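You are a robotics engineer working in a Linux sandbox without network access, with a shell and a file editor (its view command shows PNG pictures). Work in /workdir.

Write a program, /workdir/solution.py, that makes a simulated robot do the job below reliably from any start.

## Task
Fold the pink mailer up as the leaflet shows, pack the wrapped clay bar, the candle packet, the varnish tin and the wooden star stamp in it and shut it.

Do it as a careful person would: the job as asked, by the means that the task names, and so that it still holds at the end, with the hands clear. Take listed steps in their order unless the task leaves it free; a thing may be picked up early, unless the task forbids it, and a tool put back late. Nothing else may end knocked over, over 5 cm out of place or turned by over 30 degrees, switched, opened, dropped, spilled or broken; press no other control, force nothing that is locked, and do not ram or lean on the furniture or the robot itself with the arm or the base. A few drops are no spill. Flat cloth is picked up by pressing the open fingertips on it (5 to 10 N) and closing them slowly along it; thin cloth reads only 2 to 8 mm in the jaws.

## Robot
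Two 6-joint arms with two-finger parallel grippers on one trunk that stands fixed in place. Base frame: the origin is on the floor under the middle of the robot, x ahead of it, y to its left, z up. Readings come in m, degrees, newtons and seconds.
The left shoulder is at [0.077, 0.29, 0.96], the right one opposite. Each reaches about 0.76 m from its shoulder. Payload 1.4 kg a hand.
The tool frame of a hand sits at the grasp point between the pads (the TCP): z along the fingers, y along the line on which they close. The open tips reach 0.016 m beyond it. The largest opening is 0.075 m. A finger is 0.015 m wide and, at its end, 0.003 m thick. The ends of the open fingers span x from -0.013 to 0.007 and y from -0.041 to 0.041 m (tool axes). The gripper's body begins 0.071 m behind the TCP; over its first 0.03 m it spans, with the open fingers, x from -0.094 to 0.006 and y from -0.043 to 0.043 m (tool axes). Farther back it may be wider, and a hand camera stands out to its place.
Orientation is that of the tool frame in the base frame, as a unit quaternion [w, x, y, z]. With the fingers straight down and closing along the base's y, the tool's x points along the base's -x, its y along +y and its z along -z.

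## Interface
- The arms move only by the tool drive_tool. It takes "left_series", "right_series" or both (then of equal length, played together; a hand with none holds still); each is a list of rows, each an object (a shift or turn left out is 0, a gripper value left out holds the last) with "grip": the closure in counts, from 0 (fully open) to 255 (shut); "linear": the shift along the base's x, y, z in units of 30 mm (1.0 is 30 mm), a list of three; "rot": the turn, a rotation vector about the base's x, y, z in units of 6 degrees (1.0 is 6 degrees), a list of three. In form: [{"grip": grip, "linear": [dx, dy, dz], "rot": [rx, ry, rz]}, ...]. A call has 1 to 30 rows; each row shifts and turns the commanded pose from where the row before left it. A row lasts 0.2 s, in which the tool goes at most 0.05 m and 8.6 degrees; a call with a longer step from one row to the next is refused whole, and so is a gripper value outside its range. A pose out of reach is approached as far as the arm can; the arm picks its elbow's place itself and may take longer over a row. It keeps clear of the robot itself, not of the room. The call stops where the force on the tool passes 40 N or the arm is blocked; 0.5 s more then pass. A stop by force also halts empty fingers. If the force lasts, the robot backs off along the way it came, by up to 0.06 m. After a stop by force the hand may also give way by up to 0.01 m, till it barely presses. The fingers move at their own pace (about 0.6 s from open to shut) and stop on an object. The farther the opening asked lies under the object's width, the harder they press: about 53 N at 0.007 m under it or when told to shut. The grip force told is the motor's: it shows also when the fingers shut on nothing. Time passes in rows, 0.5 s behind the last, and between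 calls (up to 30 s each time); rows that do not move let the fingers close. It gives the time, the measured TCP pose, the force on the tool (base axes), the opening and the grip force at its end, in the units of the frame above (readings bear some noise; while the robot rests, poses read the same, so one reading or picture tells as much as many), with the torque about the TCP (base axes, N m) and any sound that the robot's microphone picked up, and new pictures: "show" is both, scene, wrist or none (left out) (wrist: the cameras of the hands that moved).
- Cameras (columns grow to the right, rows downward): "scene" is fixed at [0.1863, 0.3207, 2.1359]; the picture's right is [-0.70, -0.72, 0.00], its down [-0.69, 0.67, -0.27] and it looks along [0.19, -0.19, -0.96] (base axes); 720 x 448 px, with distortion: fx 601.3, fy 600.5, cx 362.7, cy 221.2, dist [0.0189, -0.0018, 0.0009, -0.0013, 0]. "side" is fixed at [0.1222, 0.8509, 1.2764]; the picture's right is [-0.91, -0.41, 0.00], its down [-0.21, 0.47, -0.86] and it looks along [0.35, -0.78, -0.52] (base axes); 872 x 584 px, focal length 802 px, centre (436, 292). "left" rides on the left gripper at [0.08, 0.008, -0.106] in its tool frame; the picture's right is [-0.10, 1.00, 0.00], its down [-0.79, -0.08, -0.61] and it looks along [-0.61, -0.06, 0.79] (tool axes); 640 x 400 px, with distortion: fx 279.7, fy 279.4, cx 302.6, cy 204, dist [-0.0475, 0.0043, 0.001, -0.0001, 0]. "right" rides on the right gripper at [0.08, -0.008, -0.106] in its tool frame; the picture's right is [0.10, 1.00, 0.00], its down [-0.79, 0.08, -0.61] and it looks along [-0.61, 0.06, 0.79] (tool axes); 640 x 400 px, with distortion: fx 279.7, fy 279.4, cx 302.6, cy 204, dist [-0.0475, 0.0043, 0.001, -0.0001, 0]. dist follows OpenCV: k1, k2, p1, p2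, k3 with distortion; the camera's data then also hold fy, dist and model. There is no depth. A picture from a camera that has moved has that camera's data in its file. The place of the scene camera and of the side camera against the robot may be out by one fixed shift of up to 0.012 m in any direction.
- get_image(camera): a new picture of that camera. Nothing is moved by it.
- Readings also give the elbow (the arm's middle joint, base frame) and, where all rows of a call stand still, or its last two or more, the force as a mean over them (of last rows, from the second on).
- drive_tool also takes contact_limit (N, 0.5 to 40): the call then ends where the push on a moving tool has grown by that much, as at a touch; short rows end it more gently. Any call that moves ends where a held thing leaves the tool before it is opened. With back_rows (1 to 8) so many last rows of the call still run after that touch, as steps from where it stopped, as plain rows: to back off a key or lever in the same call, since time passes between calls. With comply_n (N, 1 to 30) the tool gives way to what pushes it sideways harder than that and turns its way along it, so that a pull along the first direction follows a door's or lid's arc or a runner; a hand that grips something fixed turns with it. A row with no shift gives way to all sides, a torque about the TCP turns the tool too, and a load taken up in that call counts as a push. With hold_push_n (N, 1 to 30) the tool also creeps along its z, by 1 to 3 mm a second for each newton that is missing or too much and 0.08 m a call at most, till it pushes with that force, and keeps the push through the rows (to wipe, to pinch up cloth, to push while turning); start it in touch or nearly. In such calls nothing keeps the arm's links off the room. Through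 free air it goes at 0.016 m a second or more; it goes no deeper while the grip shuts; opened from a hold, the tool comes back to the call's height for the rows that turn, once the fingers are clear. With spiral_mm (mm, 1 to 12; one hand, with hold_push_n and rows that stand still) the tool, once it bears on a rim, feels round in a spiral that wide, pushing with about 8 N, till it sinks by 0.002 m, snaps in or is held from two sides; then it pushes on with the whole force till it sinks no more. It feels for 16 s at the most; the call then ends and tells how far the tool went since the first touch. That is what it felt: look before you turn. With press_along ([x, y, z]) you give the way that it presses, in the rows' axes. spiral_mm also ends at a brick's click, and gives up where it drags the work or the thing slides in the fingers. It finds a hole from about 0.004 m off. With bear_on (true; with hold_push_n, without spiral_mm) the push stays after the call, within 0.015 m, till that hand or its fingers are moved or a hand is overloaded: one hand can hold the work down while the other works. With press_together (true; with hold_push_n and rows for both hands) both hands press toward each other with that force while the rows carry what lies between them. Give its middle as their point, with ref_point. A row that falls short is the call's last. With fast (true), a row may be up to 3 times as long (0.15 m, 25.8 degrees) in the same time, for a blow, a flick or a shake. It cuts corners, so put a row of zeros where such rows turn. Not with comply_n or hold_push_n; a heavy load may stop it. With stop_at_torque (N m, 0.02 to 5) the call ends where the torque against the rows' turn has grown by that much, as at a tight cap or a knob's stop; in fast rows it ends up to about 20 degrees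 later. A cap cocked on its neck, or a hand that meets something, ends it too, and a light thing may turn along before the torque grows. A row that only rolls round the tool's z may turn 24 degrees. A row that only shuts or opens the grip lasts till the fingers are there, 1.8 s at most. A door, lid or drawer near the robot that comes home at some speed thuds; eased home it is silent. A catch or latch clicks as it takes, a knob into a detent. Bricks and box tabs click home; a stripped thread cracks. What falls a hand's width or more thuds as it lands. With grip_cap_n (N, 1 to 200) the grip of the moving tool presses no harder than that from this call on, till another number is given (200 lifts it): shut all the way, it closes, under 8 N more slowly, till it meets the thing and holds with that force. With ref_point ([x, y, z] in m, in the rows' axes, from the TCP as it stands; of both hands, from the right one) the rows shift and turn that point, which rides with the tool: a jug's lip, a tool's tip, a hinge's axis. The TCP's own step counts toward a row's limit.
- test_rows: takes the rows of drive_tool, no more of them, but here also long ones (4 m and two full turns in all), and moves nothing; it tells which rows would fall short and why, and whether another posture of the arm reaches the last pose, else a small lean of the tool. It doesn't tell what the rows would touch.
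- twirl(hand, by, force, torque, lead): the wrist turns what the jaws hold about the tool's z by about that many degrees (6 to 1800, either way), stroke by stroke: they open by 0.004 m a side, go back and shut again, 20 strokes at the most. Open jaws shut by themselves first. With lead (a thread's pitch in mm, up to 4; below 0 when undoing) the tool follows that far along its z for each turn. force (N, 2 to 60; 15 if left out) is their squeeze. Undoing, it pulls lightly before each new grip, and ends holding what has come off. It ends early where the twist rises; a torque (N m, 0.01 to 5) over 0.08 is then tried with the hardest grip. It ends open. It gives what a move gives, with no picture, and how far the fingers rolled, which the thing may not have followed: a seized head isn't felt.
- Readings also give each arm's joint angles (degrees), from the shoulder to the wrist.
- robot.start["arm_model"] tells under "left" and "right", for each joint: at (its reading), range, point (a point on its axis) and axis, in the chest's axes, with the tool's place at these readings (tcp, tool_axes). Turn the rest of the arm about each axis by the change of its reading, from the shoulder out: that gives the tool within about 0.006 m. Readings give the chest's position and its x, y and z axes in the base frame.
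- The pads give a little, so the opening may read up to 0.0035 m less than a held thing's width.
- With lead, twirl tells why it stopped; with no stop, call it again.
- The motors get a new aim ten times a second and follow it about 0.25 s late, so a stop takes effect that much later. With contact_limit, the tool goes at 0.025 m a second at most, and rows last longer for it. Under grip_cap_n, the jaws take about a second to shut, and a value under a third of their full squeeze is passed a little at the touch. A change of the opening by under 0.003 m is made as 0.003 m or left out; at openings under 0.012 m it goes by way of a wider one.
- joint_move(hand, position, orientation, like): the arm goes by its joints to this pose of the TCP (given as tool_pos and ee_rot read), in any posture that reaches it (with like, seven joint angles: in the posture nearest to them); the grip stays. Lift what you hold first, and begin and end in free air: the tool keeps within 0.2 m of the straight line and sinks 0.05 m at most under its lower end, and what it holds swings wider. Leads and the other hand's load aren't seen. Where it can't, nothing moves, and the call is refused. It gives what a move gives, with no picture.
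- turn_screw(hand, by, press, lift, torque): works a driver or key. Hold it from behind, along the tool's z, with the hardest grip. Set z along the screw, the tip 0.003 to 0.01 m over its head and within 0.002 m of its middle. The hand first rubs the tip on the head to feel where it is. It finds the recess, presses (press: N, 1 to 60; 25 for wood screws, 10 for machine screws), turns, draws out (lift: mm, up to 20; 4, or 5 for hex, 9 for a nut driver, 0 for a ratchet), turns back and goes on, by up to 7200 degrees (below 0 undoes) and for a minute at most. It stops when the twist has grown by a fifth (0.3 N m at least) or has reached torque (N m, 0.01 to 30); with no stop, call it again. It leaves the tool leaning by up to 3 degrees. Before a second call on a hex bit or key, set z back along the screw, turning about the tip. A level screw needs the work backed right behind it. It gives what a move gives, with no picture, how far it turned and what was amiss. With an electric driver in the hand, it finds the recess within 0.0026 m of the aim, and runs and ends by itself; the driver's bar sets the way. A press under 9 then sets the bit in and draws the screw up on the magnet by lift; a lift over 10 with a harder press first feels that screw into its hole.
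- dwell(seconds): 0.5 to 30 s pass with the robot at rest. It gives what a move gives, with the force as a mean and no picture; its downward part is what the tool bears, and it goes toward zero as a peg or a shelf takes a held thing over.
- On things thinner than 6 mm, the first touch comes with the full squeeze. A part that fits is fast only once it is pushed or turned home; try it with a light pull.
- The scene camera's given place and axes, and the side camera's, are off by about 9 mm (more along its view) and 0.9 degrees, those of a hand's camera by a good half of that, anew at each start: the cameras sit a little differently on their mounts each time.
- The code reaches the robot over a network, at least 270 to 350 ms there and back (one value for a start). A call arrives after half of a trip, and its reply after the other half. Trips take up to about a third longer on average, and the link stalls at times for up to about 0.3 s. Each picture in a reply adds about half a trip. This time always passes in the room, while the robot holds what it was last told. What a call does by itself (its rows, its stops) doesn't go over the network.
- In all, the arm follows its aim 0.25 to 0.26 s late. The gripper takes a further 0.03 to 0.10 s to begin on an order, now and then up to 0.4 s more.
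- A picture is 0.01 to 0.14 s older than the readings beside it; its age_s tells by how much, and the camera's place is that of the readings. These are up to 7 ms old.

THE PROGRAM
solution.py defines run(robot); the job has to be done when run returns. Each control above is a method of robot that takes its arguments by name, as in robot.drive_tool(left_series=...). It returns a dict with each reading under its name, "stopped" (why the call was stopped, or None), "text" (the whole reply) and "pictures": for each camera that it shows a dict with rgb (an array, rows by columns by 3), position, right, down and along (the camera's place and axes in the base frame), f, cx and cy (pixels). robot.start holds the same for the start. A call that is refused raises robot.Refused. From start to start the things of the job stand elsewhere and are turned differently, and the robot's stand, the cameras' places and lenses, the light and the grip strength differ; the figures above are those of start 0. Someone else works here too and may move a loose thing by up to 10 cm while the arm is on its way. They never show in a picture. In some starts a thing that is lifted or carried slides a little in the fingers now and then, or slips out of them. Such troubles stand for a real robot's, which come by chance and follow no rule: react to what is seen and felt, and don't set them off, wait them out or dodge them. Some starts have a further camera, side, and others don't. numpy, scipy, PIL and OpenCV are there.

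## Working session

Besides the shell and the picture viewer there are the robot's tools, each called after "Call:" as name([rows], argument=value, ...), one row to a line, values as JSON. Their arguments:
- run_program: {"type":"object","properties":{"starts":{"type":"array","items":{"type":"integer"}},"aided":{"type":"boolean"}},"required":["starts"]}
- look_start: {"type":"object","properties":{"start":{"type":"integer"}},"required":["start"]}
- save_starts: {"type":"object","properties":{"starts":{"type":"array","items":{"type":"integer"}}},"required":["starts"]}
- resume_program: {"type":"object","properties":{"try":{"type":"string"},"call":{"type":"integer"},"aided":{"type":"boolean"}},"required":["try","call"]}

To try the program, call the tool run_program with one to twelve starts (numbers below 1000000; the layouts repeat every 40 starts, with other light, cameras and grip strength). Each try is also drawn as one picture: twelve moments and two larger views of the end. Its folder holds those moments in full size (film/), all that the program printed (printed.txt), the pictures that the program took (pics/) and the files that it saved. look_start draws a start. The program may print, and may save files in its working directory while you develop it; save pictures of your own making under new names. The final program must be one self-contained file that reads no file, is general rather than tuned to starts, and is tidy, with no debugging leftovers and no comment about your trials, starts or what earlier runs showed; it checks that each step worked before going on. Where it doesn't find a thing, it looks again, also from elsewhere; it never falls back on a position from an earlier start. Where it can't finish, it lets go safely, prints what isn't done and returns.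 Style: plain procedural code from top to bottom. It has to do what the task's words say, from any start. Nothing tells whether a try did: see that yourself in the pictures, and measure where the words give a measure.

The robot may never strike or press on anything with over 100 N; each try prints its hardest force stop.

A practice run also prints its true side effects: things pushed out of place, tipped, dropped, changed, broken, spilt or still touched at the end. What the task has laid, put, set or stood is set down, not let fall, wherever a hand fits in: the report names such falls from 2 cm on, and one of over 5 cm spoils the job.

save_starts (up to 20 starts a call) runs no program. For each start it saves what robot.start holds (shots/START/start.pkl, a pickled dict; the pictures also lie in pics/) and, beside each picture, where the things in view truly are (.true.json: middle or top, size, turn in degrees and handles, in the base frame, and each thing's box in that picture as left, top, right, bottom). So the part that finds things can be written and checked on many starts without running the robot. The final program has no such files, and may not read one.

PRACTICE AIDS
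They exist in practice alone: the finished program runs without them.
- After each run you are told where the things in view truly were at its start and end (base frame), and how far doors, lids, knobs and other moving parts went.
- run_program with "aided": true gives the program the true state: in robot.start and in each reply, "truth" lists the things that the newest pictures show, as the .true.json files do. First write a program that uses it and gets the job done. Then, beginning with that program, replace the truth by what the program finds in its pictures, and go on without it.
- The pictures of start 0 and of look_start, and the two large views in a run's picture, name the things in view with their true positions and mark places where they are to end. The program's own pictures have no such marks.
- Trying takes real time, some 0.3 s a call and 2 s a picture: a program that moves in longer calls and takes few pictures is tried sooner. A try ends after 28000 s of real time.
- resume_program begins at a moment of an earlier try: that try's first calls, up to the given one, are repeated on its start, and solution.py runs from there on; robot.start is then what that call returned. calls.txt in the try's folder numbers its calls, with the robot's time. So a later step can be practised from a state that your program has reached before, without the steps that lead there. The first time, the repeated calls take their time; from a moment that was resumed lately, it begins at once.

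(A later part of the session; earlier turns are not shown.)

```bash
cd /workdir && cat src/d_fold.py
```

```text
# ---------------------------------------------------------------- handling the card

CORNER = np.array([6.0, 0.0, 0.0])      # the corner of the shut fingertips that leads when they are pitched


def work_with(hand):
    """The steps are written for the left hand; for the right one the mailer's frame is mirrored."""
    S["mirror"] = SIDE[hand]
    return hand, other(hand)


def at(x, y, z):
    return placed(S["box"], [S["mirror"] * x, y, z])


def along(x, y, z):
    return about_z(S["box"][2]) @ np.array([S["mirror"] * x, y, z], float)


def facing(heading, pitch=0.0, roll=0.0):
    return attitude(S["box"][2] + 90 + S["mirror"] * (heading - 90), pitch, S["mirror"] * roll)


def leaning(outward, lean, pitch, away=(1, 0, 0)):
    """Jaws across a crease, the heels pointing away along it, the hand leaning outward from it."""
    lengthwise = np.cross(outward, UP)
    return turn(-lean * lengthwise) @ attitude(bearing(np.sign(lengthwise @ away) * lengthwise), pitch)


def touch(point, axes, push=(0, 0, 0), part=CORNER, width=0.0, **manner):
    """A waypoint that brings a given part of the fingertips to a point."""
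    return to(np.asarray(point, float) - axes @ part, axes, width, push, **manner)


def fold(name):
    return S["folds"].get(name, 0.0)


def crease_torque(angle, length):
    """N mm that it takes to bend a fresh crease of this length so far."""
    return length / 186 * min(8 * angle, 70 + 2.2 * angle)


def ray(outward, angle):
    """The direction of a flap that has been raised by an angle, and the way that its end then moves."""
    c, s = np.cos(np.radians(angle)), np.sin(np.radians(angle))
    return c * outward + s * UP, c * UP - s * outward


def pinch(hand, what, way=None):
    drive(hand, way or to(width=0), rest=4)
    rep('pinch ' + what, hand)
    insist(0.9 < opening(hand) < 9, "the jaws have missed the " + what)


def let_go(hand):
    tip = tip_meant(hand)[0]
    drive(hand, [to(tip, push=-3 * UP), to(tip + 8 * UP), to(tip + 80 * UP)], step=20)


# ---------------------------------------------------------------- bringing the blank to where both hands can work

def short_of_leaflet(box):
    """This pose of the mailer, or one so much nearer that it keeps clear of the leaflet."""
    points = (mailer_points(box, S["folds"]) - placed(S["leaflet"], [0, 0, 0])) @ about_z(S["leaflet"][2])
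    room = (0.45 * points[:, 2] - points[:, 0])[np.abs(points[:, 1]) < 225].min(initial=500)
    return box + [min(0, room - 16), 0, 0]


def change_to(goal, start=None):
    start = S["box"] if start is None else start
    return np.r_[goal[:2] - start[:2], wrap(goal[2] - start[2])]


def poses_between(start, change, count):
    return [start] + [short_of_leaflet(start + k * change) for k in np.linspace(0, 1, count)[1:]]


def choose_stations():
    """The long walls are raised with the lid toward the nearer hand, all the rest with the lid away from the robot."""
    S["first"] = "left" if abs(wrap(S["box"][2])) < 90 else "right"
    S["sideways"] = short_of_leaflet(np.array([max(440, S["edge"] + 105), -60.0 * SIDE[S["first"]], 90.0 - 90 * SIDE[S["first"]]]))
    S["beyond"] = np.clip(400 - S["sideways"][0], 0, 45)      # where the blank lies near, the hands take it further out
    x, y, angle = S["leaflet"]
    S["station"] = np.array([min(max(425, S["edge"] + 85), x + y * np.tan(np.radians(angle)) - 200), 0.0, -90.0])
    swept = poses_between(S["box"], change_to(S["sideways"]), 9) + poses_between(S["sideways"], change_to(S["station"], S["sideways"]), 9)
    needed = np.any([footprint(box, 25) for box in swept], 0).astype(np.uint8)
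    cv2.rectangle(needed, *cells(placed(S["station"], [(-300, -170, 0), (300, 150, 0)])).tolist(), 1, -1)
    S["out of the way"] = cv2.distanceTransform(1 - needed, cv2.DIST_L2, 5) * GRID


PRESS_SPOTS = np.array([(side * x, y, CARD) for side in (1, -1) for x, y in (
    (195, 30), (195, -30), (170, 0), (125, 35), (125, -35), (118, 85), (118, -85), (110, 180), (60, 200), (50, 250),
    (0, 250), (60, 140), (60, -90), (30, -90), (70, 0))])


def at_ease(hand, path):
    """The most upright attitude in which the arm reaches all along a path near the table."""
    way = max(path - S[hand]["point"][0], key=lambda v: np.linalg.norm(v[:2]))
    return attitude(bearing(way), max(8.0, (np.linalg.norm(way[:2]) - 410) / 4.5))


def pressing_pair(poses):
    """Two spots far apart on the blank that the hands can press on all along its way, as their paths; or None."""
    paths = np.array([placed(box, PRESS_SPOTS) for box in poses]).swapaxes(0, 1)
    usable = {}
    for hand in HANDS:
        around = (cKDTree(S["fixtures"]), np.zeros((1, 4)))
        usable[hand] = [path for path in paths if path[:, 0].min() > S["edge"] + 25 and at_ease(hand, path)[2, 2] < -0.72
                        and all(is_free(hand, touch(point + 2 * UP, at_ease(hand, path)), around) for point in path[::3])]
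    pair = max(product(*usable.values()), key=lambda ab: (ab[0] - ab[1])[:, 1].min(), default=None)
    return pair if pair and (pair[0] - pair[1])[:, 1].min() > 110 else None


def slide_blank(goal):
    """Press on the blank with both hands and carry it toward a pose, by one stroke."""
    change = change_to(goal)
    change /= np.ceil(max(abs(change[2]) / 65, 0.01))
    for share in ([1, 1, 1], [0.5, 0.5, 0.5], [0.5, 0.5, 0], [0.25, 0.25, 0.25]):
        poses = poses_between(S["box"], change * share, 7)
        pair = pressing_pair(poses)
        if pair:
            break
    insist(pair, "the hands cannot both reach the blank")
    ways = {}
    for hand, path in zip(HANDS, pair):
        axes = at_ease(hand, path)
        drag = [2.6 * unit(b - a + 1e-6) - 7 * UP for a, b in zip(path, path[1:])]
        ways[hand] = ([touch(path[0] + 60 * UP, axes, free=True), touch(path[0] + 8 * UP, axes), touch(path[0], axes, -UP, step=2.5),
                       touch(path[0], axes, -7 * UP), touch(path[0], axes, drag[0])]
                      + [touch(p, axes, f) for p, f in zip(path[1:], drag)]
                      + [touch(path[-1], axes, -4 * UP), touch(path[-1] + 6 * UP, axes), touch(path[-1] + 70 * UP, axes)])
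    if clearances(S["left"], joints_for(S["left"], ways["left"][0]["tip"], ways["left"][0]["axes"])[0], 0, surroundings("left"))[1] < 20:
        stand_aside("right")
    move(**ways, step=14)
    S["box"] = S["box"] + 0.85 * (poses[-1] - S["box"])


# ---------------------------------------------------------------- the front and back walls

def hold_down(hand, spot, axes):
    drive(hand, [touch(spot + 80 * UP, axes, free=True), touch(spot + 8 * UP, axes), touch(spot, axes, -UP, step=2.5),
                 touch(spot, axes, -18 * UP)], step=20)


def scoop(hand, edge, outward, width=50.0):
    """Get a finger under the cut edge of a long flat flap; gives the means to place that finger, or None.

    One corner of the pad lifts the edge by friction. The finger then rocks about that corner till its
    other corner hangs below the card, leans back and slips in."""
    lengthwise = np.cross(outward, UP)
    side = np.sign(lengthwise[0])

    def finger(point, pitch, lean, push=(0, 0, 0), skew=0.0, **manner):
        axes = turn(-lean * lengthwise) @ attitude(bearing(side * lengthwise) - side * skew, pitch)
        return touch(point, axes, push, np.array([-7.0, side * width / 2, 0.0]), width, **manner)
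    start, press = edge + 8 * outward, -4 * outward
    drive(hand, [finger(start + 40 * UP, -2, 10, skew=16, free=True), finger(start + 8 * UP, -2, 10, skew=16),
                 finger(start, -2, 10, -UP, 16, step=2), finger(edge - outward, -2, 10, press - UP, 16, step=1.5),
                 finger(edge - outward, -2, 10, press - 7 * UP, 16)])
    edge = edge + (np.clip(astray(hand) @ outward, -5, 5) - 1) * outward
    rep('seat', hand)
    top = edge + 24 * UP - 1.5 * outward
    drive(hand, [finger(edge + UP, -2, 10, press, 16, step=0.7), finger(top, -2, 7, press, 16, step=5),
                 finger(top, 32, 7, press, 16), finger(top + UP, 32, 22, press)], swing=4)
    rep('top', hand, pic='scene')
    if astray(hand) @ outward < -10:
        drive(hand, finger(top + 25 * outward + 20 * UP, 32, 22))
        return None
    drive(hand, [finger(top + 2 * UP, 32, 45, press / 2), finger(top - 12 * outward + 12 * UP, 32, 50, press / 4, step=5)], swing=5)
    return finger


def astride(hinge, outward, angle, reach, pitch, width, **manner):
    """A waypoint for the jaws on either side of a flap that stands at an angle."""
    return to(hinge + reach * ray(outward, angle)[0], leaning(outward, 90 - angle, pitch), width, **manner)


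def by_lid(wall, lid, torque=0.0, press=0.0, width=0.0, depth=66.0, **manner):
    """A waypoint for the jaws on tuck and lid, which then bend the back wall like a rod.

    wall and lid are their angles to the table, torque is what the wall's crease takes."""
    out = along(0, 1, 0)
    (radial, onward), rod = ray(out, wall), (162 - depth) * ray(out, lid)[0]
    own = np.sign(lid - wall) * crease_torque(abs(lid - wall), 164)
    force = (torque - own) / 59 * onward - press * radial
    return to(at(S["beyond"], 56.5, 1.5) + 59 * radial + rod, leaning(out, 90 - lid, 28), width,
              np.r_[force, np.cross(force, rod) + own * np.cross(out, UP)], **manner)


def by_front(hand, angle, torque=0.0, press=0.0, width=0.0, lift=0.0, x=None, **manner):
    """A waypoint for the jaws on the front wall."""
    out, hinge = along(0, -1, 0), placed(S["box"], [-SIDE[hand] * (x or S["beyond"]), -56.5, 1.5 + lift])
    return to(hinge + 14 * ray(out, angle)[0], leaning(out, 90 - angle, 36, hinge - S[hand]["point"][0]), width,
              np.r_[-press * UP, torque * np.cross(out, UP)], **manner)


def take_lid(hand):
    """Get the jaws round the end of the lid, off the table or where it already stands up."""
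    out, wall, lid = along(0, 1, 0), fold("back"), fold("back") + fold("lid")
    if 59 * ray(out, wall)[0][2] + 162 * ray(out, lid)[0][2] > 28:
        end = by_lid(wall, lid, depth=0)["tip"]
        drive(hand, [astride(end, out, max(lid, 36), 50, 28, 70, free=True), astride(end, out, max(lid, 36), -25, 28, 70)], step=15)
        wall, lid = max(wall, 28), max(lid, 42)
    else:
        finger = next(filter(None, (scoop(hand, at(S["beyond"] + x, 277.4, -0.5), out) for x in (-30, -10, -42))), None)
        insist(finger, "the finger does not get under the lid")
        drive(hand, [finger(at(S["beyond"] - 30, 56.5, 1.5) + 200 * ray(out, a)[0], 32, 52, 0.7 * ray(out, a)[1]) for a in (15, 25)], step=15)
        wall, lid = 28, 42
    drive(hand, [by_lid(wall, lid, 60, width=50, depth=30), by_lid(wall, lid, 60, width=50)], step=15)
    pinch(hand, "lid", by_lid(wall + 2, lid, 120))


def raise_front(hand, helper):
    """With its back wall set, the blank tilts on the lid; the helper takes the front wall and bends it well past square."""
    back, out = at(S["beyond"], 56.5, 1.5), along(0, 1, 0)
    drive(helper, astride(back, -out, 24, 215, 36, 60, free=True))
    drive(hand, by_lid(22, 22, -30, 1), swing=5, rest=1)
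    rep('tilt', hand, pic='scene')
    drive(helper, astride(back, -out, 24, 127, 36, 60), step=20)
    pinch(helper, "front wall")
    move(**{hand: [by_lid(30, 25), by_lid(38, 28, 0, 1), by_lid(40, 28, 0, 1)],
            helper: [by_front(helper, 45, 120, lift=28), by_front(helper, 60, 190, lift=5), by_front(helper, 70, 220, 4, step=3)]}, step=15)


def raise_long_walls():
    """The creases spring back, so each wall is bent far beyond square."""
    hand, helper = work_with(S["first"])
    if fold("front") < 25:
        hold_down(helper, at(20, -25, CARD), facing(0, 15, 25))
        take_lid(hand)
        drive(hand, [by_lid(a, a - 5, crease_torque(a, 186), 3) for a in (50, 75, 100)], swing=5, rest=1)
        rep('back', hand, helper, pic='scene')
        drive(hand, [by_lid(75, 75, 150, 3), by_lid(55, 55, 0, 1)], swing=5)
        let_go(helper)
        S["folds"].update(back=55.0, lid=0.0)
        raise_front(hand, helper)
    else:
        hold_by_front(helper, fold("front"), 0)
        take_lid(hand)
        drive(hand, by_lid(40, 28, 0, 1), swing=5)
    drive(helper, [by_front(helper, a, crease_torque(a, 186) + 35 * max(0, a - 132), np.interp(a, [110, 143], [7, 11]))
                   for a in (110, 135, 143)], swing=5, rest=2)
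    rep('front', hand, helper, pic='scene')
    drive(helper, [by_front(helper, 110, 150, 7), by_front(helper, 80, 0, 8)], swing=5)
    drive(hand, [by_lid(*stage) for stage in ((65, 55, 120, 3), (90, 68, 240, 6), (112, 76, 300, 8), (130, 80, 330, 9), (146, 82, 720, 10))],
          step=10, swing=5, rest=2)
    rep('back', hand, helper, pic='scene')
    drive(hand, [by_lid(138, 84, 330, 5), by_lid(125, 84, 200, 4), by_lid(105, 86, 100, 3), by_lid(88, 88, 0, 1)], step=10, swing=5)
    move(**{hand: to(width=40), helper: to(width=40)}, rest=2)
    move(**{hand: by_lid(86, 76, width=40, depth=-25), helper: by_front(helper, 80, width=40, lift=80)})
    S["holder"] = None
    S["folds"].update(front=79.0, back=78.0, lid=-33.0, tuck=0.0)
    stand_aside(hand)
    inspect(helper, "back", "lid", "front")
    insist(min(fold("front"), fold("back")) > 62, "the front and back walls do not stand")


# ---------------------------------------------------------------- holding and shifting the box

def take_hold(hand):
    """Note how the box lies in a hand that has gripped it."""
    tip, axes = tip_now(hand)
    S["hold"] = (hand, axes.T @ (placed(S["box"], [0, 0, 0]) - tip), axes.T @ about_z(S["box"][2])[:, 0])


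def follow_hold():
    hand, middle, right = S["hold"]
    tip, axes = tip_now(hand)
    S["box"] = np.r_[(tip + axes @ middle)[:2], bearing(axes @ right)]


def square_to(hand, outward, offset):
    """A wall lies flat between the jaws: correct the box's turn and its place across that wall."""
    tip, axes = tip_now(hand)
    normal = axes[:, 1] * np.sign(axes[:, 1] @ outward)
    level = unit(normal * [1, 1, 0])
    shift = normal @ (tip - at(0, 0, 1.5)) / (normal @ level) - offset
    S["box"] = S["box"] + np.r_[shift * level[:2], wrap(bearing(level) - bearing(outward))]


def release():
    hand, S["holder"] = S["holder"], None
    if hand:
        tip = tip_meant(hand)[0]
        drive(hand, to(tip), rest=1)
        drive(hand, to(width=36), rest=2)
        drive(hand, to(tip + 100 * UP))


def hold_by_front(hand, angle, x=50.0):
    if S["holder"] != hand:
        release()
        if not is_free(hand, by_front(hand, angle, width=56, lift=10, x=x), surroundings(hand), -50):
            stand_aside(other(hand))
        drive(hand, [by_front(hand, angle - 4, width=56, lift=110, x=x, free=True), by_front(hand, angle - 2, width=56, lift=10, x=x)])
        pinch(hand, "front wall", by_front(hand, angle, lift=10, x=x))
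        square_to(hand, along(0, -1, 0), 56.5)
        S["holder"] = hand
    drive(hand, by_front(hand, angle, 0, 12, lift=10, x=x), rest=1)
    take_hold(hand)
    S["folds"]["front"] = angle


def shift_box(goal, holder):
    """Slide the box to a pose by the hand that holds it."""
    change, push = change_to(goal), S[holder]["push"]
    if np.abs(change / [8, 8, 3]).max() > 1:
        drive(holder, to(), rest=1)
        take_hold(holder)
        tip, axes = tip_meant(holder)
        held = (tip - at(0, 0, 0)) @ about_z(S["box"][2])
        drive(holder, [to(placed(box, held), about_z(box[2] - S["box"][2]) @ axes) for box in poses_between(S["box"], change, 7)[1:]],
              step=15, swing=5, rest=2)
        follow_hold()
        drive(holder, to(push=push), rest=1)


def hold_at_station(holder, angle):
    """Take the box by its front wall and bring it to its station; a quarter turn takes one hand after the other."""
    change = change_to(S["station"])
    if abs(change[2]) > 55:
        nearer = "left" if change[2] > 0 else "right"
        hold_by_front(nearer, angle)
        shift_box(S["box"] + change * 0.55, nearer)
        release()
    if abs(change[2]) > 20:
        stand_aside(other(holder))
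    hold_by_front(holder, angle)
    shift_box(S["station"], holder)


# ---------------------------------------------------------------- the ears and side walls

def fold_ear(hand, end):
    """Push the left ear of the front (-1) or back (1) wall round, till it springs back to square."""
    out = along(-1, 0, 0)
    upward, inward = ray(along(0, end, 0), 80)
    hinge = at(-90, 56.5 * end, 1.5) + 25 * upward

    def tip(angle, force=0.0, off=6.0, reach=38.0):
        c, s = np.cos(np.radians(angle)), np.sin(np.radians(angle))
        radial, onward = c * out + s * inward, c * inward - s * out
        axes = leaning(out, np.interp(angle, [0, 150], [38, 28]), np.interp(angle, [0, 150], [20, 18 + 18 * end]))
        return to(hinge + reach * radial - off * onward, axes, 0, force * onward)
    start = tip(0, off=36, reach=42)
    drive(hand, [to(start["tip"] + 50 * out + 90 * UP, start["axes"], 0, free=True), to(start["tip"] + 30 * out + 15 * UP), start])
    drive(hand, [tip(a, crease_torque(a, 55) / 38) for a in (0, 20, 40, 60, 80, 100, 120, 135, 148, 158)], step=8, rest=1)
    rep('ear', hand, pic='scene')
    drive(hand, [tip(130, 1.3), tip(112, 0.7), tip(90), tip(80, off=18)], step=12)
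    drive(hand, to(tip_meant(hand)[0] + 90 * UP + 30 * out))


def nudge_back_wall(hand):
    """Push the back wall upright again, near its left corner."""
    axes = leaning(along(-1, 0, 0), 66, 22)
    drive(hand, [to(at(-190, 96, 100), axes, 0, free=True), to(at(-130, 96, 45)), to(at(-76, 96, 28)),
                 to(at(-76, 65, 30), push=along(0, -4, 0), step=6)], rest=1)
    rep('nudge', hand, pic='scene')
    drive(hand, [to(at(-76, 90, 30), step=5), to(at(-130, 96, 45)), to(at(-190, 96, 100))])


def beside(way, height, push=(0, 0), **manner):
    """A waypoint for the shut fingers, so far outside the foot of the left wall and so high."""
    out = along(-1, 0, 0)
    return to(at(-93.3 - way, 0, height), leaning(out, np.interp(way, [105, 150], [60, 48]), 20), 0, push[1] * UP - push[0] * out, **manner)


def raise_side(hand, holder):
    """The holder tilts the box, so that a finger gets under the left flap and can push it upright."""
    crease, pivot = np.cross(along(-1, 0, 0), UP), at(93.3, 0, 0)
    (grip, level), push, tilt = tip_meant(holder), S[holder]["push"], turn(9 * crease)
    drive(hand, beside(170, 70, free=True))
    move(**{hand: beside(160, 16), holder: to(pivot + tilt @ (grip - pivot), tilt @ level, push=-2 * UP)}, step=15, swing=3, rest=1)
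    drive(hand, beside(105, 18), step=12)
    move(**{hand: [beside(92, 50), beside(84, 58, (0.5, 1))], holder: [to(grip, level, push=-2 * UP), to(grip, push=push)]}, step=8)
    drive(hand, [beside(62, 76, (1, 1)), beside(35, 88, (1.5, 0.5)), beside(0, 92, (2, 0))], step=12, rest=1)
    rep('raised', hand, holder, pic='scene')
    drive(hand, [beside(45, 80), beside(90, 55), beside(135, 60), beside(150, 165)], step=20)
    follow_hold()


def fold_ears(side):
    """Turn in both ears of a side, and give its flap a first bend so that it clears them later."""
    hand, holder = work_with(side)
    ears, wall = [side + " front ear", side + " back ear"], side + " wall"
    hold_at_station(holder, 80)
    inspect(hand)
    for end, ear in zip((-1, 1), ears):
        if fold(ear) < 60:
            fold_ear(hand, end)
            S["folds"][ear] = 90.0
    if side == S["first"]:
        nudge_back_wall(hand)
    if fold(wall) < 25:
        raise_side(hand, holder)
        S["folds"][wall] = 42.0
    inspect(hand, wall, *ears)
    insist(min(map(fold, ears)) > 60 and fold(wall) > 25, "the " + side + " ears and flap have not stayed")


def slacken(hand, force):
    """Ease a firm grip to a light one."""
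    firm = opening(hand)
    for cap in (force, force - 1, force - 2):
        drive(hand, to(width=0), rest=8, grip_cap_n=cap)
        if opening(hand) > firm + 0.25:
            break
        drive(hand, to(width=0), rest=2, grip_cap_n=200)


def draw_ears_down(hand, taken, depth):
    """A light grip takes the back ear along, and with it the back wall upright, and slides on the front ear."""
    goal, push = taken + depth * along(0, -0.55, -1), 4.0
    for _ in range(8):
        drive(hand, to(goal, push=-push * UP, step=3), rest=1)
        short = depth + 0.42 * push - (taken - tip_now(hand)[0])[2]
        rep(f'down {short:.1f} {push:.1f}', hand, pic='scene')
        if short < 1.5:
            break
        push += min(0.5 * short, 2.5)
    drive(hand, to(push=-push * UP), rest=3, grip_cap_n=200)
    drive(hand, to(push=-14 * UP), rest=1)
    rep('firm', hand, pic='scene')


def clamp_ears(hand):
    """Take both ears of a side in one pinch; gives the place where they were taken."""
    drive(hand, [to(at(-90, 17, 155), leaning(along(-1, 0, 0), 0, 46), 36, free=True), to(at(-90, 17, 28), step=20)], rest=1)
    drive(hand, to(width=0), rest=12, grip_cap_n=8)
    rep('light', hand, pic='scene')
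    insist(1.5 < opening(hand) < 7, "the jaws have missed the ears")
    taken = tip_now(hand)[0]
    draw_ears_down(hand, taken, 9)
    return taken


def astride_side(outer, inner, push=(0, 0), **manner):
    """A waypoint for both fingertips, each given by its way inward from the left wall's foot and its height."""
    out, span, middle = along(-1, 0, 0), np.subtract(inner, outer), np.add(inner, outer) / 2
    return to(at(middle[0] - 93.3, 0, middle[1]), leaning(out, bearing(span), 20), np.linalg.norm(span),
              push[1] * UP - push[0] * out, **manner)


def roll_over(hand):
    """Raise the left wall and roll its inner half over the ears."""
    drive(hand, [beside(150, 165, free=True), beside(150, 25), beside(85, 25)], step=20)
    for stage in ([((-90, 22), (-70, 65), (0.5, 1))],
                  [((-60, 20), (-32, 80), (1, 0.5)), ((-28, 28), (4, 94), (1.5, 0))],
                  [((-12, 30), (26, 94), (2, -1)), ((-2, 32), (42, 87), (2, -2))],
                  [((-2, 40), (47, 76), (1.5, -3)), ((-2, 44), (47, 63), (1, -3))],
                  [((-2, 44), (47, 52), (0, -3)), ((-2, 38), (45, 38), (0, -3))]):
        drive(hand, [astride_side(*jaws) for jaws in stage], step=5, swing=4, rest=2)
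    rep('over', hand, pic='scene')


def squeeze_home(hand):
    """Squeeze the inner wall home, and draw its tabs down into their slots with a light grip."""
    drive(hand, [astride_side((-2, z), (way, z), (0, -1.5)) for way, z in ((39, 25), (30, 21), (22, 21))], step=5, rest=2)
    rep('roll', hand, pic='scene')
    S["heard"] = []
    drive(hand, astride_side((3, 21), (3.01, 21)), rest=4)
    rep('shut', hand, pic='scene')
    insist(5 < opening(hand) < 12, "the inner wall does not come home")
    slacken(hand, 8)
    for z, force in ((17, 6), (13, 10), (10, 14), (8, 18)):
        drive(hand, astride_side((3, z), (3.01, z), (0, -force)), step=2, rest=2)
        rep('slide', hand, pic='scene')
        if S["heard"]:
            break
    drive(hand, astride_side((3, 14), (3.01, 14)))
    drive(hand, astride_side((-10, 14), (17, 14)), rest=1, grip_cap_n=200)
    drive(hand, astride_side((-10, 95), (17, 95)))
    insist(S["heard"], "the " + hand + " wall's tabs have not clicked home")
    drive(hand, [to(at(-89, 0, 90), facing(0, 0, 20), 0), to(at(-89, 0, 70)), to(at(-89, 0, 63), step=2), to(at(-89, 0, 61), push=-20 * UP)], rest=2)
    rep('seat', hand, pic='scene')
    let_go(hand)


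def lock_side(side):
    """Roll a side wall home. It closes only over ears that lie level, so the other hand sees to that from the far side."""
    hand, holder = side, other(side)
    parts, taken = [side + " wall", side + " top", side + " inner"], None
    if fold(holder + " inner") > 60:
        work_with(holder)
        drive(holder, [to(at(-90, 0, 95), leaning(along(-1, 0, 0), 0, 20), 36, free=True), to(at(-90, 0, 35))])
        drive(holder, to(width=0), rest=3)
        insist(5 < opening(holder) < 12, "the jaws have missed the side wall")
        square_to(holder, along(-1, 0, 0), 90)
        drive(holder, to(push=-12 * UP), rest=1)
    else:
        hold_by_front(hand, 88)
        inspect(holder)
        work_with(holder)
        taken = clamp_ears(holder)
        release()
        S["folds"].update(front=88.0, back=80.0)
    inspect(hand)
    work_with(hand)
    roll_over(hand)
    if taken is not None:
        slacken(holder, 9)
        draw_ears_down(holder, taken, 18)
    squeeze_home(hand)
    S["folds"].update(dict.fromkeys(parts, 90.0), back=88.0)
    stand_aside(hand)
    tip = tip_meant(holder)[0]
    drive(holder, to(tip), rest=1)
    drive(holder, to(width=30), rest=2)
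    drive(holder, to(tip + 145 * UP))
    stand_aside(holder)
    inspect(hand, *parts)
    insist(min(map(fold, parts)) > 60, "the " + side + " wall has sprung open")
```

```bash
cd /workdir && cat src/e_lid.py src/f_run.py && cat dev/hooks.py && cat dev/o.sh
```

```text
# ---------------------------------------------------------------- the lid

UPRIGHT = 8.0       # the lid's lean while its wings are folded


def on_lid(lid, x, way, ahead=0.0):
    """A point so far along the lid from its hinge, and so far ahead of its inner face."""
    radial, onward = ray(along(0, 1, 0), 90 + lid)
    return at(x, 57.5, 60.5) + way * radial + ahead * onward


def by_tuck(lid, tuck, torque=0.0, own=0.0, press=0.0, width=0.0, x=-40.0, **manner):
    """A waypoint for the jaws on the tuck flap; torque and own are what the lid's crease and its own take."""
    back = along(0, 1, 0)
    radial, onward = ray(back, 90 + lid)
    rod, force = 20 * ray(back, 90 + lid + tuck)[0], (torque - own) / 109.5 * onward - press * radial
    return to(on_lid(lid, x, 109.5) + rod, leaning(back, -lid - tuck, 55, along(1, 0, 0)), width,
              np.r_[force, np.cross(force, rod) + own * np.cross(back, UP)], **manner)


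def bend_tuck(hand):
    """Pinch the tuck flap on the lid that leans back, bend it well past square and raise the lid with it."""
    lid, tuck = fold("back") + fold("lid") - 90, fold("tuck")
    if tuck < 35:
        drive(hand, [to(on_lid(lid, -190, 150), by_tuck(lid, 52)["axes"], OPEN, free=True),
                     to(on_lid(lid, -110, 135)), to(on_lid(lid, -40, 130))], step=15)
    else:
        drive(hand, [by_tuck(lid, tuck, width=40, x=-190, free=True), by_tuck(lid, tuck, width=40)], step=15)
    pinch(hand, "tuck flap", by_tuck(lid - 2, max(tuck, 54), -100, 150))
    if tuck < 60:
        drive(hand, [by_tuck(-40, 90, -110, 210, 6), by_tuck(-42, 123, -140, 290, 6)], step=12, swing=5, rest=1)
        rep('tuck', hand, other(hand), pic='scene')
        drive(hand, by_tuck(-18, 82, 50, 50, 5), step=12, swing=5)
    drive(hand, by_tuck(UPRIGHT, 68, 170, 0, 5), step=12, swing=5, rest=1)
    rep('lid', hand, other(hand), pic='scene')
    S["folds"].update(lid=90 + UPRIGHT - fold("back"), tuck=68.0)


def leave_tuck(hand):
    drive(hand, by_tuck(UPRIGHT, 68), rest=1)
    drive(hand, to(width=30), rest=2)
    drive(hand, [by_tuck(UPRIGHT, 68, width=30, x=-110), to(on_lid(UPRIGHT, -190, 130), by_tuck(UPRIGHT, 20)["axes"])])


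def by_wing(beyond, ahead, width=70.0, push=(0, 0), **manner):
    """A waypoint for the leading finger's pad, so far beyond the wing's crease and so far ahead of the lid."""
    out, back = along(-1, 0, 0), along(0, 1, 0)
    return to(on_lid(UPRIGHT, -82 - beyond, 53, ahead - width / 2), leaning(back, -UPRIGHT, 64, -out), width,
              push[0] * out + push[1] * ray(back, 90 + UPRIGHT)[1], **manner)


def fold_wing(hand):
    """Push the left wing round with one finger and squeeze it against the lid, which the hand then holds."""
    drive(hand, [by_wing(100, -20, 20, free=True), by_wing(33, -20, 20)])
    for way in ([by_wing(33, 0, 30, (0, 1)), by_wing(32, 20, 50, (-1, 1.5))], [by_wing(22, 32, push=(-2, 1))], [by_wing(2, 35, push=(-3, 0))],
                [by_wing(-11, 32, 60, (-3, -1))], [by_wing(-19, 26, 34, (-2, 0))]):
        drive(hand, way, step=6, rest=1)
    drive(hand, by_wing(-19, 3, 0), rest=3)
    rep('crimp', hand, other(hand), pic='scene')
    insist(3 < opening(hand) < 10, "the " + hand + " wing has slipped off the finger")
    drive(hand, to(push=np.r_[-6 * UP, 150 * np.cross(along(0, 1, 0), UP)]))
    S["folds"][hand + " wing"] = 100.0


def leave_wing(hand):
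    drive(hand, to())
    drive(hand, [by_wing(-19, 20, 36), by_wing(-6, 36, 56), by_wing(25, 36, 56), by_wing(100, 30, 56)], step=12)


def fold_lid_flaps():
    """The tuck flap comes first, as the folded wings would stop it; one hand always holds the lid for the other."""
    hand, helper = work_with("right")
    hold_at_station(helper, 89)
    inspect(hand)
    bend_tuck(hand)
    follow_hold()
    release()
    work_with(helper)
    fold_wing(helper)
    take_hold(helper)
    work_with(hand)
    leave_tuck(hand)
    fold_wing(hand)
    leave_wing(hand)
    work_with(helper)
    follow_hold()
    shift_box(S["station"] + [-5, 0, 17], helper)
    leave_wing(helper)
    S["folds"]["lid"] = -4.0
    stand_aside(helper)
    inspect(hand, "lid", "tuck", "left wing", "right wing")
    insist(fold("tuck") > 50 and min(fold("left wing"), fold("right wing")) > 75, "the lid's flaps have not stayed folded")


def prop(hand):
    """Stand one fingertip on the table behind the box, with the other against its back wall."""
    axes = leaning(along(0, 1, 0), 21, 45, along(1, 0, 0))
    part, foot = CORNER + [0, np.sign(axes[:, 1] @ along(0, 1, 0)) * 35, 0], at(0, 124, 0)
    drive(hand, [touch(foot + along(-130, 10, 70), axes, part=part, width=66, free=True),
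                 touch(foot + along(0, 20, 10), axes, part=part, width=66), touch(foot + 6 * UP, axes, part=part, width=66, step=5),
                 touch(foot, axes, -UP, part, 66, step=2.5), touch(foot, axes, -15 * UP, part, 66)], rest=1)
    rep('prop', hand, pic='scene')


def over_corner(lid, tuck, lean, spare=0.0, load=(0, 0)):
    """A waypoint with one fingertip on the tuck flap and the other on the lid, or so far off it."""
    back = along(0, 1, 0)
    onward, (flap, inward) = ray(back, 90 + lid)[1], ray(back, 90 + lid + tuck)
    corner = on_lid(lid, 0, 109.5)
    axes = leaning(back, lean, 36, along(1, 0, 0))
    across = axes[:, 1] * np.sign(axes[:, 1] @ back)
    front = corner + 31 * flap - 2 * inward
    width = min(OPEN, (front - corner + 2 * onward) @ onward / -(across @ onward) + spare)
    return touch(front + across * width / 2, axes, load[0] * onward + load[1] * inward, width=width)


def guide_tuck_in(hand):
    """Bring the lid down with the tuck flap held back, till its end is inside the front wall."""
    start, more = over_corner(2, 70, -8, 12), np.zeros(3)
    drive(hand, to(start["tip"] + 40 * UP, start["axes"], start["width"], free=True))
    for stage in ((2, 70, -8, 12), (20, 80, -4, 12, (0, 1.5)), (34, 90, -2, 8, (0, 3)), (42, 102, -8, 2, (0.5, 4)), (48, 112, -14, 0, (1.5, 5)),
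                  (55, 114, -18, 0, (2.5, 5.5)), (62, 114, -20, 0, (3, 5.5)), (68, 112, -20, 0, (3, 5.5)), (74, 108, -20, 0, (3, 5))):
        way = over_corner(*stage)
        way["push"][:3] += more
        drive(hand, way, step=6, swing=4, rest=2)
        more += 0.5 * force_short(hand) * (stage[0] > 30)
        rep(f'close {stage[:2]}', hand, pic='scene')
    axes = leaning(along(0, 1, 0), 0, 36, along(1, 0, 0))
    rear = CORNER + [0, OPEN / 2 * np.sign(axes[:, 1] @ along(0, 1, 0)), 0]
    drive(hand, [touch(on_lid(lid, 0, 56, -2), axes, -force * UP, rear, OPEN) for lid, force in ((73, 4), (82, 7), (90, 11))], step=4, swing=4, rest=2)
    rep('pressed', hand, pic='scene')
    let_go(hand)


def press_lid(hand):
    axes = leaning(along(0, 1, 0), 0, 25, along(1, 0, 0))
    drive(hand, [touch(on_lid(90, 0, 96, -60), axes), touch(on_lid(90, 0, 96, -22), axes),
                 touch(on_lid(90, 0, 96, -2), axes, -4 * UP, step=3), touch(on_lid(90, 0, 96, 0), axes, -14 * UP)], rest=2)
    rep('home', hand, pic='scene')
    let_go(hand)


def shut_lid():
    if fold("lid") < 60:
        work_with("left")
        prop("left")
        work_with("right")
        guide_tuck_in("right")
        press_lid("right")
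        let_go("left")
    else:
        work_with("right")
        drive("right", touch(on_lid(90, 0, 96, -80), leaning(along(0, 1, 0), 0, 25, along(1, 0, 0)), free=True))
        press_lid("right")
    S["folds"].update({"lid": 90.0, "tuck": 92.0})
    stand_aside("left")
    inspect("right", "lid")
    insist(fold("back") + fold("lid") > 172, "the lid has not stayed shut")


# ---------------------------------------------------------------- the job

def get_ready():
    for hand in HANDS:
        anchor(hand)
    stand_aside(*HANDS)
    find_blank()
    views = survey()
    insist(any(find_leaflet(view, S["box"]) for view in views), "the leaflet is not in sight")
    S["edge"] = 250
    for name in ITEMS:
        look_for(name, views)
    find_table(views, S["box"])
    choose_stations()


def in_the_way(name):
    return S["out of the way"][tuple(cells(S["items"][name])[::-1])] < 36 or not any(grips(name, S["items"][name], True))


def clear_away(name):
    look_for(name)
    if in_the_way(name):
        park(name)


def lay_blank():
    stand_aside(*HANDS)
    inspect(other(S["first"]))
    for _ in range(7):
        if np.abs(change_to(S["sideways"]) / [12, 25, 6]).max() < 1:
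            stand_aside(*HANDS)
            survey()
            return
        slide_blank(S["sideways"])
        inspect(other(S["first"]))
    raise Setback("the blank does not slide into place")


def pack(name):
    look_for(name)
    if not is_packed(name):
        if not any(grips(name, S["items"][name], True)):
            park(name)
        hand = next(grips(name, S["items"][name], True))[0]
        stand_aside(other(hand))
        inspect(hand)
        put_in(name)
        stand_aside(hand)
        look_for(name)
        note('packed', name)
        insist(is_packed(name), "the " + name + " does not lie clear of the walls")


def persist(step, *arguments):
    """Do a step; after a setback let go, look at the mailer again and try anew."""
    for tries_left in (3, 2, 1, 0):
        try:
            if tries_left < 3 and S["cameras"]:
                stand_aside(*HANDS)
                for hand in HANDS:
                    anchor(hand)
                inspect("left", *S["folds"])
            return step(*arguments)
        except Setback as trouble:
            print("Setback:", trouble)
            note('setback', trouble)
            back_off()
            if not tries_left:
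                raise


def steps():
    yield "find the mailer and the things", get_ready
    for name in ITEMS:
        yield "move the " + name + " out of the way", clear_away, name
    yield "lay the blank in reach", lay_blank
    yield "raise the front and back walls", raise_long_walls
    sides = other(S.get("first", "left")), S.get("first", "left")
    for side in sides:
        yield "fold the " + side + " ears in", fold_ears, side
    for side in sides:
        yield "roll and lock the " + side + " wall", lock_side, side
    for name in ITEMS:
        yield "pack the " + name, pack, name
    yield "fold the lid's flaps", fold_lid_flaps
    yield "shut the lid", shut_lid


def run(robot):
    set_up_arms(robot)
    to_do = steps()
    for what, *step in to_do:
        try:
            persist(*step)
        except Setback:
            print("Not done:", "; ".join([what] + [later[0] for later in to_do]))
            return
    stand_aside(*HANDS)
    print("The mailer is folded, packed and shut.")


# ======================= DEV
import sys, os, pickle, time, glob, traceback
np.set_printoptions(precision=1, suppress=True, linewidth=220)
SHORT={'left wall top':'LT','left inner wall':'LI','left outer wall':'LO','left front ear':'LFE','left back ear':'LBE','front wall':'F','back wall':'B','left lid wing':'LW','right front ear':'RFE','lid':'LID','tuck flap':'TK','right lid wing':'RW','right back ear':'RBE','right outer wall':'RO','right wall top':'RT','right inner wall':'RI'}
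FOLD={'front wall':'front','back wall':'back','lid':'lid','tuck flap':'tuck'}
for s_ in HANDS: FOLD.update({f'{s_} front ear':f'{s_} front ear',f'{s_} back ear':f'{s_} back ear',f'{s_} outer wall':f'{s_} wall',f'{s_} wall top':f'{s_} top',f'{s_} inner wall':f'{s_} inner',f'{s_} lid wing':f'{s_} wing'})
ABBR={v: SHORT[k] for k, v in FOLD.items()}
TRUE_NAME={'clay bar':'wrapped clay bar','candle packet':'candle packet','varnish tin':'varnish tin','star stamp':'wooden star stamp'}
D = dict(n=0, T={}, seen=[], step=0, k=0)
OPT = dict(lean=False, stop=99, pics=True, tries=None, cams='scene', only='')
_call = call
def call(name, **arguments):
    try: reply = _call(name, **arguments)
    except Setback: print('   ! refused', name); raise
    D['n'] += 1
    if reply.get('pictures') and reply.get('truth'):
        D['seen'] = [t['name'] for t in reply['truth']]
        for t in reply['truth']: D['T'][t['name']] = dict(t, n=D['n'])
    ex = [l for l in reply['text'].split('\n') if l and not l.startswith(('left_','right_','clock','chest','left joints','right joints', 'stops so far'))]
    if name != 'get_image' and ex: print('   !', D['n'], name, ' '.join(ex)[:260])
    return reply
def slim(view):
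    return {k: view[k] for k in ('name', 'lens', 'focus', 'centre', 'pose', 'q') if k in view}
def packed_view(view):
    return dict(slim(view), png=cv2.imencode('.png', view['rgb'].astype(np.uint8)[:, :, ::-1], [cv2.IMWRITE_PNG_COMPRESSION, 1])[1], hid=cv2.imencode('.png', view['hidden'])[1])
def state():
    keep = {k: v for k, v in S.items() if k not in ('robot', 'reply')}
    keep['sightings'] = [(slim(v), m, b) for v, m, b in S['sightings']]
    keep['fingertips'] = {h: (slim(v), p) for h, (v, p) in S['fingertips'].items()}
    return keep
def checkpoint(name):
    call('dwell', seconds=0.5)
    pickle.dump((state(), D), open(f'ck_{name}_{S["reply"]["clock"]:.1f}.pkl', 'wb'))
    print(f'== {name} call {D["n"]} clock {S["reply"]["clock"]:.0f} cpu {time.process_time():.0f}')
def restore(robot):
    start = os.getcwd().split('_')[-1]
    f = sorted(glob.glob(f'/workdir/runs/*_{start}/ck_*_{robot.start["clock"]:.1f}.pkl'))[-1]
    keep, d = pickle.load(open(f, 'rb'))
    S.clear(); S.update(keep); D.update(d); S.update(robot=robot, reply=robot.start)
    print('restored', f)
def gauged(t):
    p = np.array([t['centre'][0]*1000, t['centre'][1]*1000, t['yaw']])
    if 'gauge' not in D: return p
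    b0, t0 = D['gauge']; da = wrap(b0[2] - t0[2])
    return np.r_[b0[:2] + about_z(da)[:2, :2] @ (p[:2] - t0[:2]), wrap(p[2] + da)]
def tbox():
    return gauged(D['T']['pink mailer'])
def tfolds(age=3):
    return {v: D['T']['pink mailer '+k]['now'] for k, v in FOLD.items() if D['T'].get('pink mailer '+k, {}).get('n', -9) >= D['n'] - age}
def angles():
    if 'pink mailer' not in D['T']: return ''
    m = D['T']['pink mailer']; e = change_to(S['box'], tbox()); e[:2] = e[:2] @ about_z(S['box'][2])[:2, :2]
    return f"dM{e.round().astype(int)} t{m['tilt']:.0f} " + ' '.join(f"{ABBR[n]}={v:.0f}" for n, v in tfolds(len(OPT['cams'].split()) - 1).items() if abs(v) > 2.5 and (not OPT['only'] or ABBR[n] in OPT['only'].split()))
def local(p, box=None):
    box = S['box'] if box is None else box
    return (np.asarray(p) - [box[0], box[1], TABLE]) @ about_z(box[2])
def felt(h):
    arm = S[h]; q = read_joints(h); place, axes, points, lines = chain(arm, q)
    J = np.cross(lines, place + axes @ TIP - points) / 1000
    tau = np.radians(arm['aim'] - q - arm['bias']) * STIFFNESS
    w = 1 / (np.radians(arm['dead']) * STIFFNESS)
    return np.linalg.lstsq(J * w[:, None], tau * w, rcond=None)[0]
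def rep(tag, *hands, pic=None):
    pic = pic if OPT['pics'] and D['T'] else None
    if pic:
        for c in OPT['cams'].split(): call('get_image', camera=c)
    o = f"[{D['n']}] {tag}"
    for h in hands:
        t, a = tip_now(h); m, b = tip_meant(h); Q = about_z(S['box'][2])
        o += f" |{h[0]} {local(t).round().astype(int)} e{((t-m)@Q).round().astype(int)} F{(felt(h)@Q).round().astype(int)} w{S['reply'][h+'_width']*1000:.1f}"
    print(o, '|', angles() if pic else '')
def dump(kind, **what):
    D['k'] += 1
    pickle.dump(what, open(f'v_{D["k"]:03d}_{kind}.pkl', 'wb'))
    return D['k']
_find_item = find_item
def find_item(view, name, near, within, floor=0.0):
    D_last['item'] = (view, name, np.array(near), within, floor)
    return _find_item(view, name, near, within, floor)
D_last = {}
def note(kind, *a):
    aided = 'pink mailer' in D['T']
    if kind == 'survey':
        if aided:
            D.pop('gauge', None); t = tbox(); D['gauge'] = (S['box'].copy(), t)
        rim = rims(panel_poses((0, 0, 0), {}), [0, 0, 1e5])[0] - TABLE * UP
        res = [f"{v['name'][0]}{len(m[0])}:{np.sqrt(np.mean(misses(v, placed(b, rim), m, camera_pose(S[v['name']], v['q'])) ** 2)):.1f}" for v, m, b in S['sightings']]
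        print('survey', S['box'], 'true', t if aided else '', ' '.join(res), 'cams', list(S['cameras']), 'tips', list(S['fingertips']))
    if kind == 'inspect':
        views, doubtful, seen = a
        truth = (tbox(), tfolds()) if aided else None
        k = dump('inspect', views=[packed_view(v) for v in views], box=S['box'], folds=S['folds'], doubtful=doubtful, seen=seen, truth=truth, items=S['items'], step=D['step'])
        o, bad = f"[{D['n']}] inspect v{k} ", seen is None
        if seen is None: o += 'NONE '
        elif aided:
            e = change_to(seen[0], truth[0]); off = {ABBR[n]: round(v - truth[1].get(n, v)) for n, v in seen[1].items()}
            o += f"err{e} " + ' '.join(f'{n}{v:+d}' for n, v in off.items() if abs(v) > 5)
            bad = np.abs(e / [4, 4, 2.5]).max() > 1 or max(map(abs, off.values()), default=0) > 20
        else: o += f'{seen[0]} ' + ' '.join(f'{ABBR[n]}={v:.0f}' for n, v in seen[1].items())
        if aided: o += f' || {truth[0]} ' + ' '.join(f'{ABBR[n]}={v:.0f}' for n, v in truth[1].items() if abs(v) > 2.5)
        if aided and bad and OPT['lean']:
            seen = truth[0], {n: truth[1].get(n, fold(n)) for n in [*S['folds'], *doubtful]}; o += ' SUBST'
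        print(o)
        return seen
    if kind == 'item':
        name, hand, item = a
        truth = gauged(D['T'][TRUE_NAME[name]]) if TRUE_NAME[name] in D['T'] else None
        k = dump('item', view=packed_view(D_last['item'][0]), args=D_last['item'][1:], item=item, truth=truth)
        o = f"[{D['n']}] item v{k} {name} {hand} {item}"
        if item is not None and truth is not None:
            sym = {'varnish tin': 1e-6, 'star stamp': 90}.get(name, 180)
            o += f' err{np.r_[item[:2] - truth[:2], (item[2] - truth[2] + sym / 2) % sym - sym / 2]}'
        elif truth is not None:
            o += f' true{truth}'
            if OPT['lean']: item = truth; o += ' SUBST'
        print(o)
        return item
    if kind == 'packed':
        name = a[0]; t = D['T'].get(TRUE_NAME[name])
        print(f"[{D['n']}] packed {name} {in_mailer(S['items'][name])} {wrap(S['items'][name][2] - S['box'][2]):.0f}", f"true {local(np.r_[gauged(t)[:2], t['centre'][2] * 1000], tbox())} {wrap(gauged(t)[2] - tbox()[2]):.0f}" if t else '')
    if kind == 'setback':
        print('   at', '>'.join(f'{f.name}:{f.lineno}' for f in traceback.extract_tb(a[0].__traceback__)[1:] if f.name not in ('insist', 'drive', 'send', 'move')))
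        rep('setback', *HANDS, pic='scene') if S['box'] is not None else None
        D['setbacks'] = D.get('setbacks', 0) + 1
        if OPT['tries'] is not None and D['setbacks'] > OPT['tries']: raise SystemExit
_persist = persist
def persist(step, *arguments):
    D_last['i'] = i = D_last.get('i', -1) + 1
    if i < D['step']: return
    if i >= OPT['stop']: checkpoint(f'{i:02d}'); raise SystemExit
    if i > D['step'] or not i:
        D['step'] = i
        if i: checkpoint(f'{i:02d}')
    print('##', i, step.__name__, *arguments)
    _persist(step, *arguments)
    if step.__name__ == 'get_ready': print('edge', S['edge'], 'leaflet', S['leaflet'], 'B', S['sideways'], 'A', S['station'], {n[:3]: v.round() for n, v in S['items'].items()})
_run, _set_up = run, set_up_arms
def run(robot):
    global set_up_arms
    sys.stdout = open('out.txt', 'w', buffering=1)
    for t in robot.start.get('truth') or []: D['T'][t['name']] = t
    if robot.start['clock'] > 0.3: set_up_arms = restore
    try: _run(robot)
    except SystemExit: print('stopped early'); return
    except Exception: print(traceback.format_exc()); return
    rep('END', pic='scene'); print('clock', S['reply']['clock'], 'cpu', time.process_time())
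#!/bin/bash
# o.sh RUN START|x [from-step] [to-step]
[ $2 = x ] && L=$(ls -d /workdir/runs/$1_start*) || L=/workdir/runs/$1_start$2
for d in $L; do echo "=== ${d##*/}"; awk -v a=${3:-0} -v b=${4:-99} '/^## /{s=$2} (s>=a && s<=b) || /^(Trace|  File|[A-Za-z]*Error)/' $d/out.txt | grep -v "^== " | grep -E "${G:-.}" | grep -vE "${X:-^$}" | head -${N:-400} | sed -E 's/ +/ /g; s/\[ /[/g; s/; the commanded pose.*//; s/\(the readings.*//; s/\. /  /g; s/\.\]/]/g; s/ +/ /g; s/ t0 / /' | cut -c1-${W:-200}; done
```

Call:
resume_program(try="074_start13", call=233, aided=true)

```text
start 13: the program ran to its end; ended at 695 s after 123 calls; force stops 0; side effects: none; picture: runs/075_start13/film.png
truly, at the start (base frame, m): pink mailer middle [0.466, -0.103, 0.741], turned -84.0 degrees; wrapped clay bar middle [0.591, 0.197, 0.749], turned 14.0 degrees; pink mailer inside top [0.47, -0.103, 0.743], turned -84.0 degrees; candle packet middle [0.428, 0.214, 0.749], turned 76.0 degrees; varnish tin middle [0.506, -0.365, 0.749], turned 58.0 degrees; wooden star stamp middle [0.551, -0.446, 0.749], turned -12.0 degrees; pink mailer right front ear middle [0.393, -0.226, 0.741], turned to -0.0 degrees (shut 90.0, open 0.0); pink mailer front wall middle [0.381, -0.112, 0.741], turned to 0.0 degrees (shut 90.0, open 0.0); pink mailer right outer wall middle [0.478, -0.225, 0.741], turned to -0.0 degrees (shut 90.0, open 0.0); pink mailer right wall top middle [0.482, -0.258, 0.741], turned to 0.0 degrees (shut 90.0, open 0.0); pink mailer right inner wall middle [0.485, -0.29, 0.741], turned to 0.0 degrees (shut 90.0, open 0.0); pink mailer left front ear middle [0.37, 0.003, 0.741], turned to -0.0 degrees (shut 90.0, open 0.0); pink mailer right back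 ear middle [0.562, -0.209, 0.741], turned to 0.0 degrees (shut 90.0, open 0.0); pink mailer left wall top middle [0.45, 0.052, 0.741], turned to 0.0 degrees (shut 90.0, open 0.0); pink mailer left outer wall middle [0.454, 0.019, 0.741], turned to -0.0 degrees (shut 90.0, open 0.0); pink mailer left inner wall middle [0.447, 0.084, 0.741], turned to 0.0 degrees (shut 90.0, open 0.0)
truly, at the end (base frame, m): pink mailer middle [0.441, 0.023, 0.741], turned -87.0 degrees; wrapped clay bar middle [0.426, 0.388, 0.749], turned 59.0 degrees; pink mailer inside top [0.445, 0.023, 0.743], turned -87.0 degrees; candle packet middle [0.525, 0.369, 0.749], turned 143.0 degrees; varnish tin middle [0.445, -0.407, 0.749], turned 101.0 degrees; wooden star stamp middle [0.551, -0.446, 0.749], turned -12.0 degrees; pink mailer right wall top middle [0.445, -0.067, 0.801], turned to 88.3 degrees (shut 90.0, open 0.0); pink mailer right lid wing middle [0.534, -0.077, 0.848], turned to 0.1 degrees (shut 90.0, open 0.0); pink mailer right front ear middle [0.414, -0.069, 0.769], turned to 89.5 degrees (shut 90.0, open 0.0); pink mailer right outer wall middle [0.445, -0.071, 0.771], turned to 89.5 degrees (shut 90.0, open 0.0); pink mailer right inner wall middle [0.445, -0.064, 0.772], turned to 91.0 degrees (shut 90.0, open 0.0); pink mailer right back ear middle [0.478, -0.066, 0.771], turned to 89.5 degrees (shut 90.0, open 0.0); pink mailer front wall middle [0.385, 0.02, 0.771], turned to 91.0 degrees (shut 90.0, open 0.0); pink mailer lid middle [0.529, 0.027, 0.847], turned to -29.4 degrees (shut 90.0, open 0.0); pink mailer tuck flap middle [0.571, 0.029, 0.916], turned to 1.0 degrees (shut 90.0, open 0.0); pink mailer back wall middle [0.499, 0.025, 0.771], turned to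 87.6 degrees (shut 90.0, open 0.0)
truly, parts that move: pink mailer right front ear turns from 90 (shut) to 0 (open) degrees: -0 at the start, -17.3 to 172 on the way, 89.5 at the end; pink mailer front wall turns from 90 (shut) to 0 (open) degrees: 0 at the start, 0 to 142.8 on the way, 91 at the end; pink mailer right outer wall turns from 90 (shut) to 0 (open) degrees: -0 at the start, -0 to 90.5 on the way, 89.5 at the end; pink mailer right wall top turns from 90 (shut) to 0 (open) degrees: 0 at the start, -0.1 to 98.7 on the way, 88.3 at the end; pink mailer right inner wall turns from 90 (shut) to 0 (open) degrees: 0 at the start, 0 to 110.6 on the way, 91 at the end; pink mailer left front ear turns from 90 (shut) to 0 (open) degrees: -0 at the start, -17.3 to 172 on the way, 87.1 at the end; pink mailer right back ear turns from 90 (shut) to 0 (open) degrees: 0 at the start, -2.3 to 139.6 on the way, 89.5 at the end; pink mailer left wall top turns from 90 (shut) to 0 (open) degrees: 0 at the start, 0 to 7.8 on the way, 1 at the end
```

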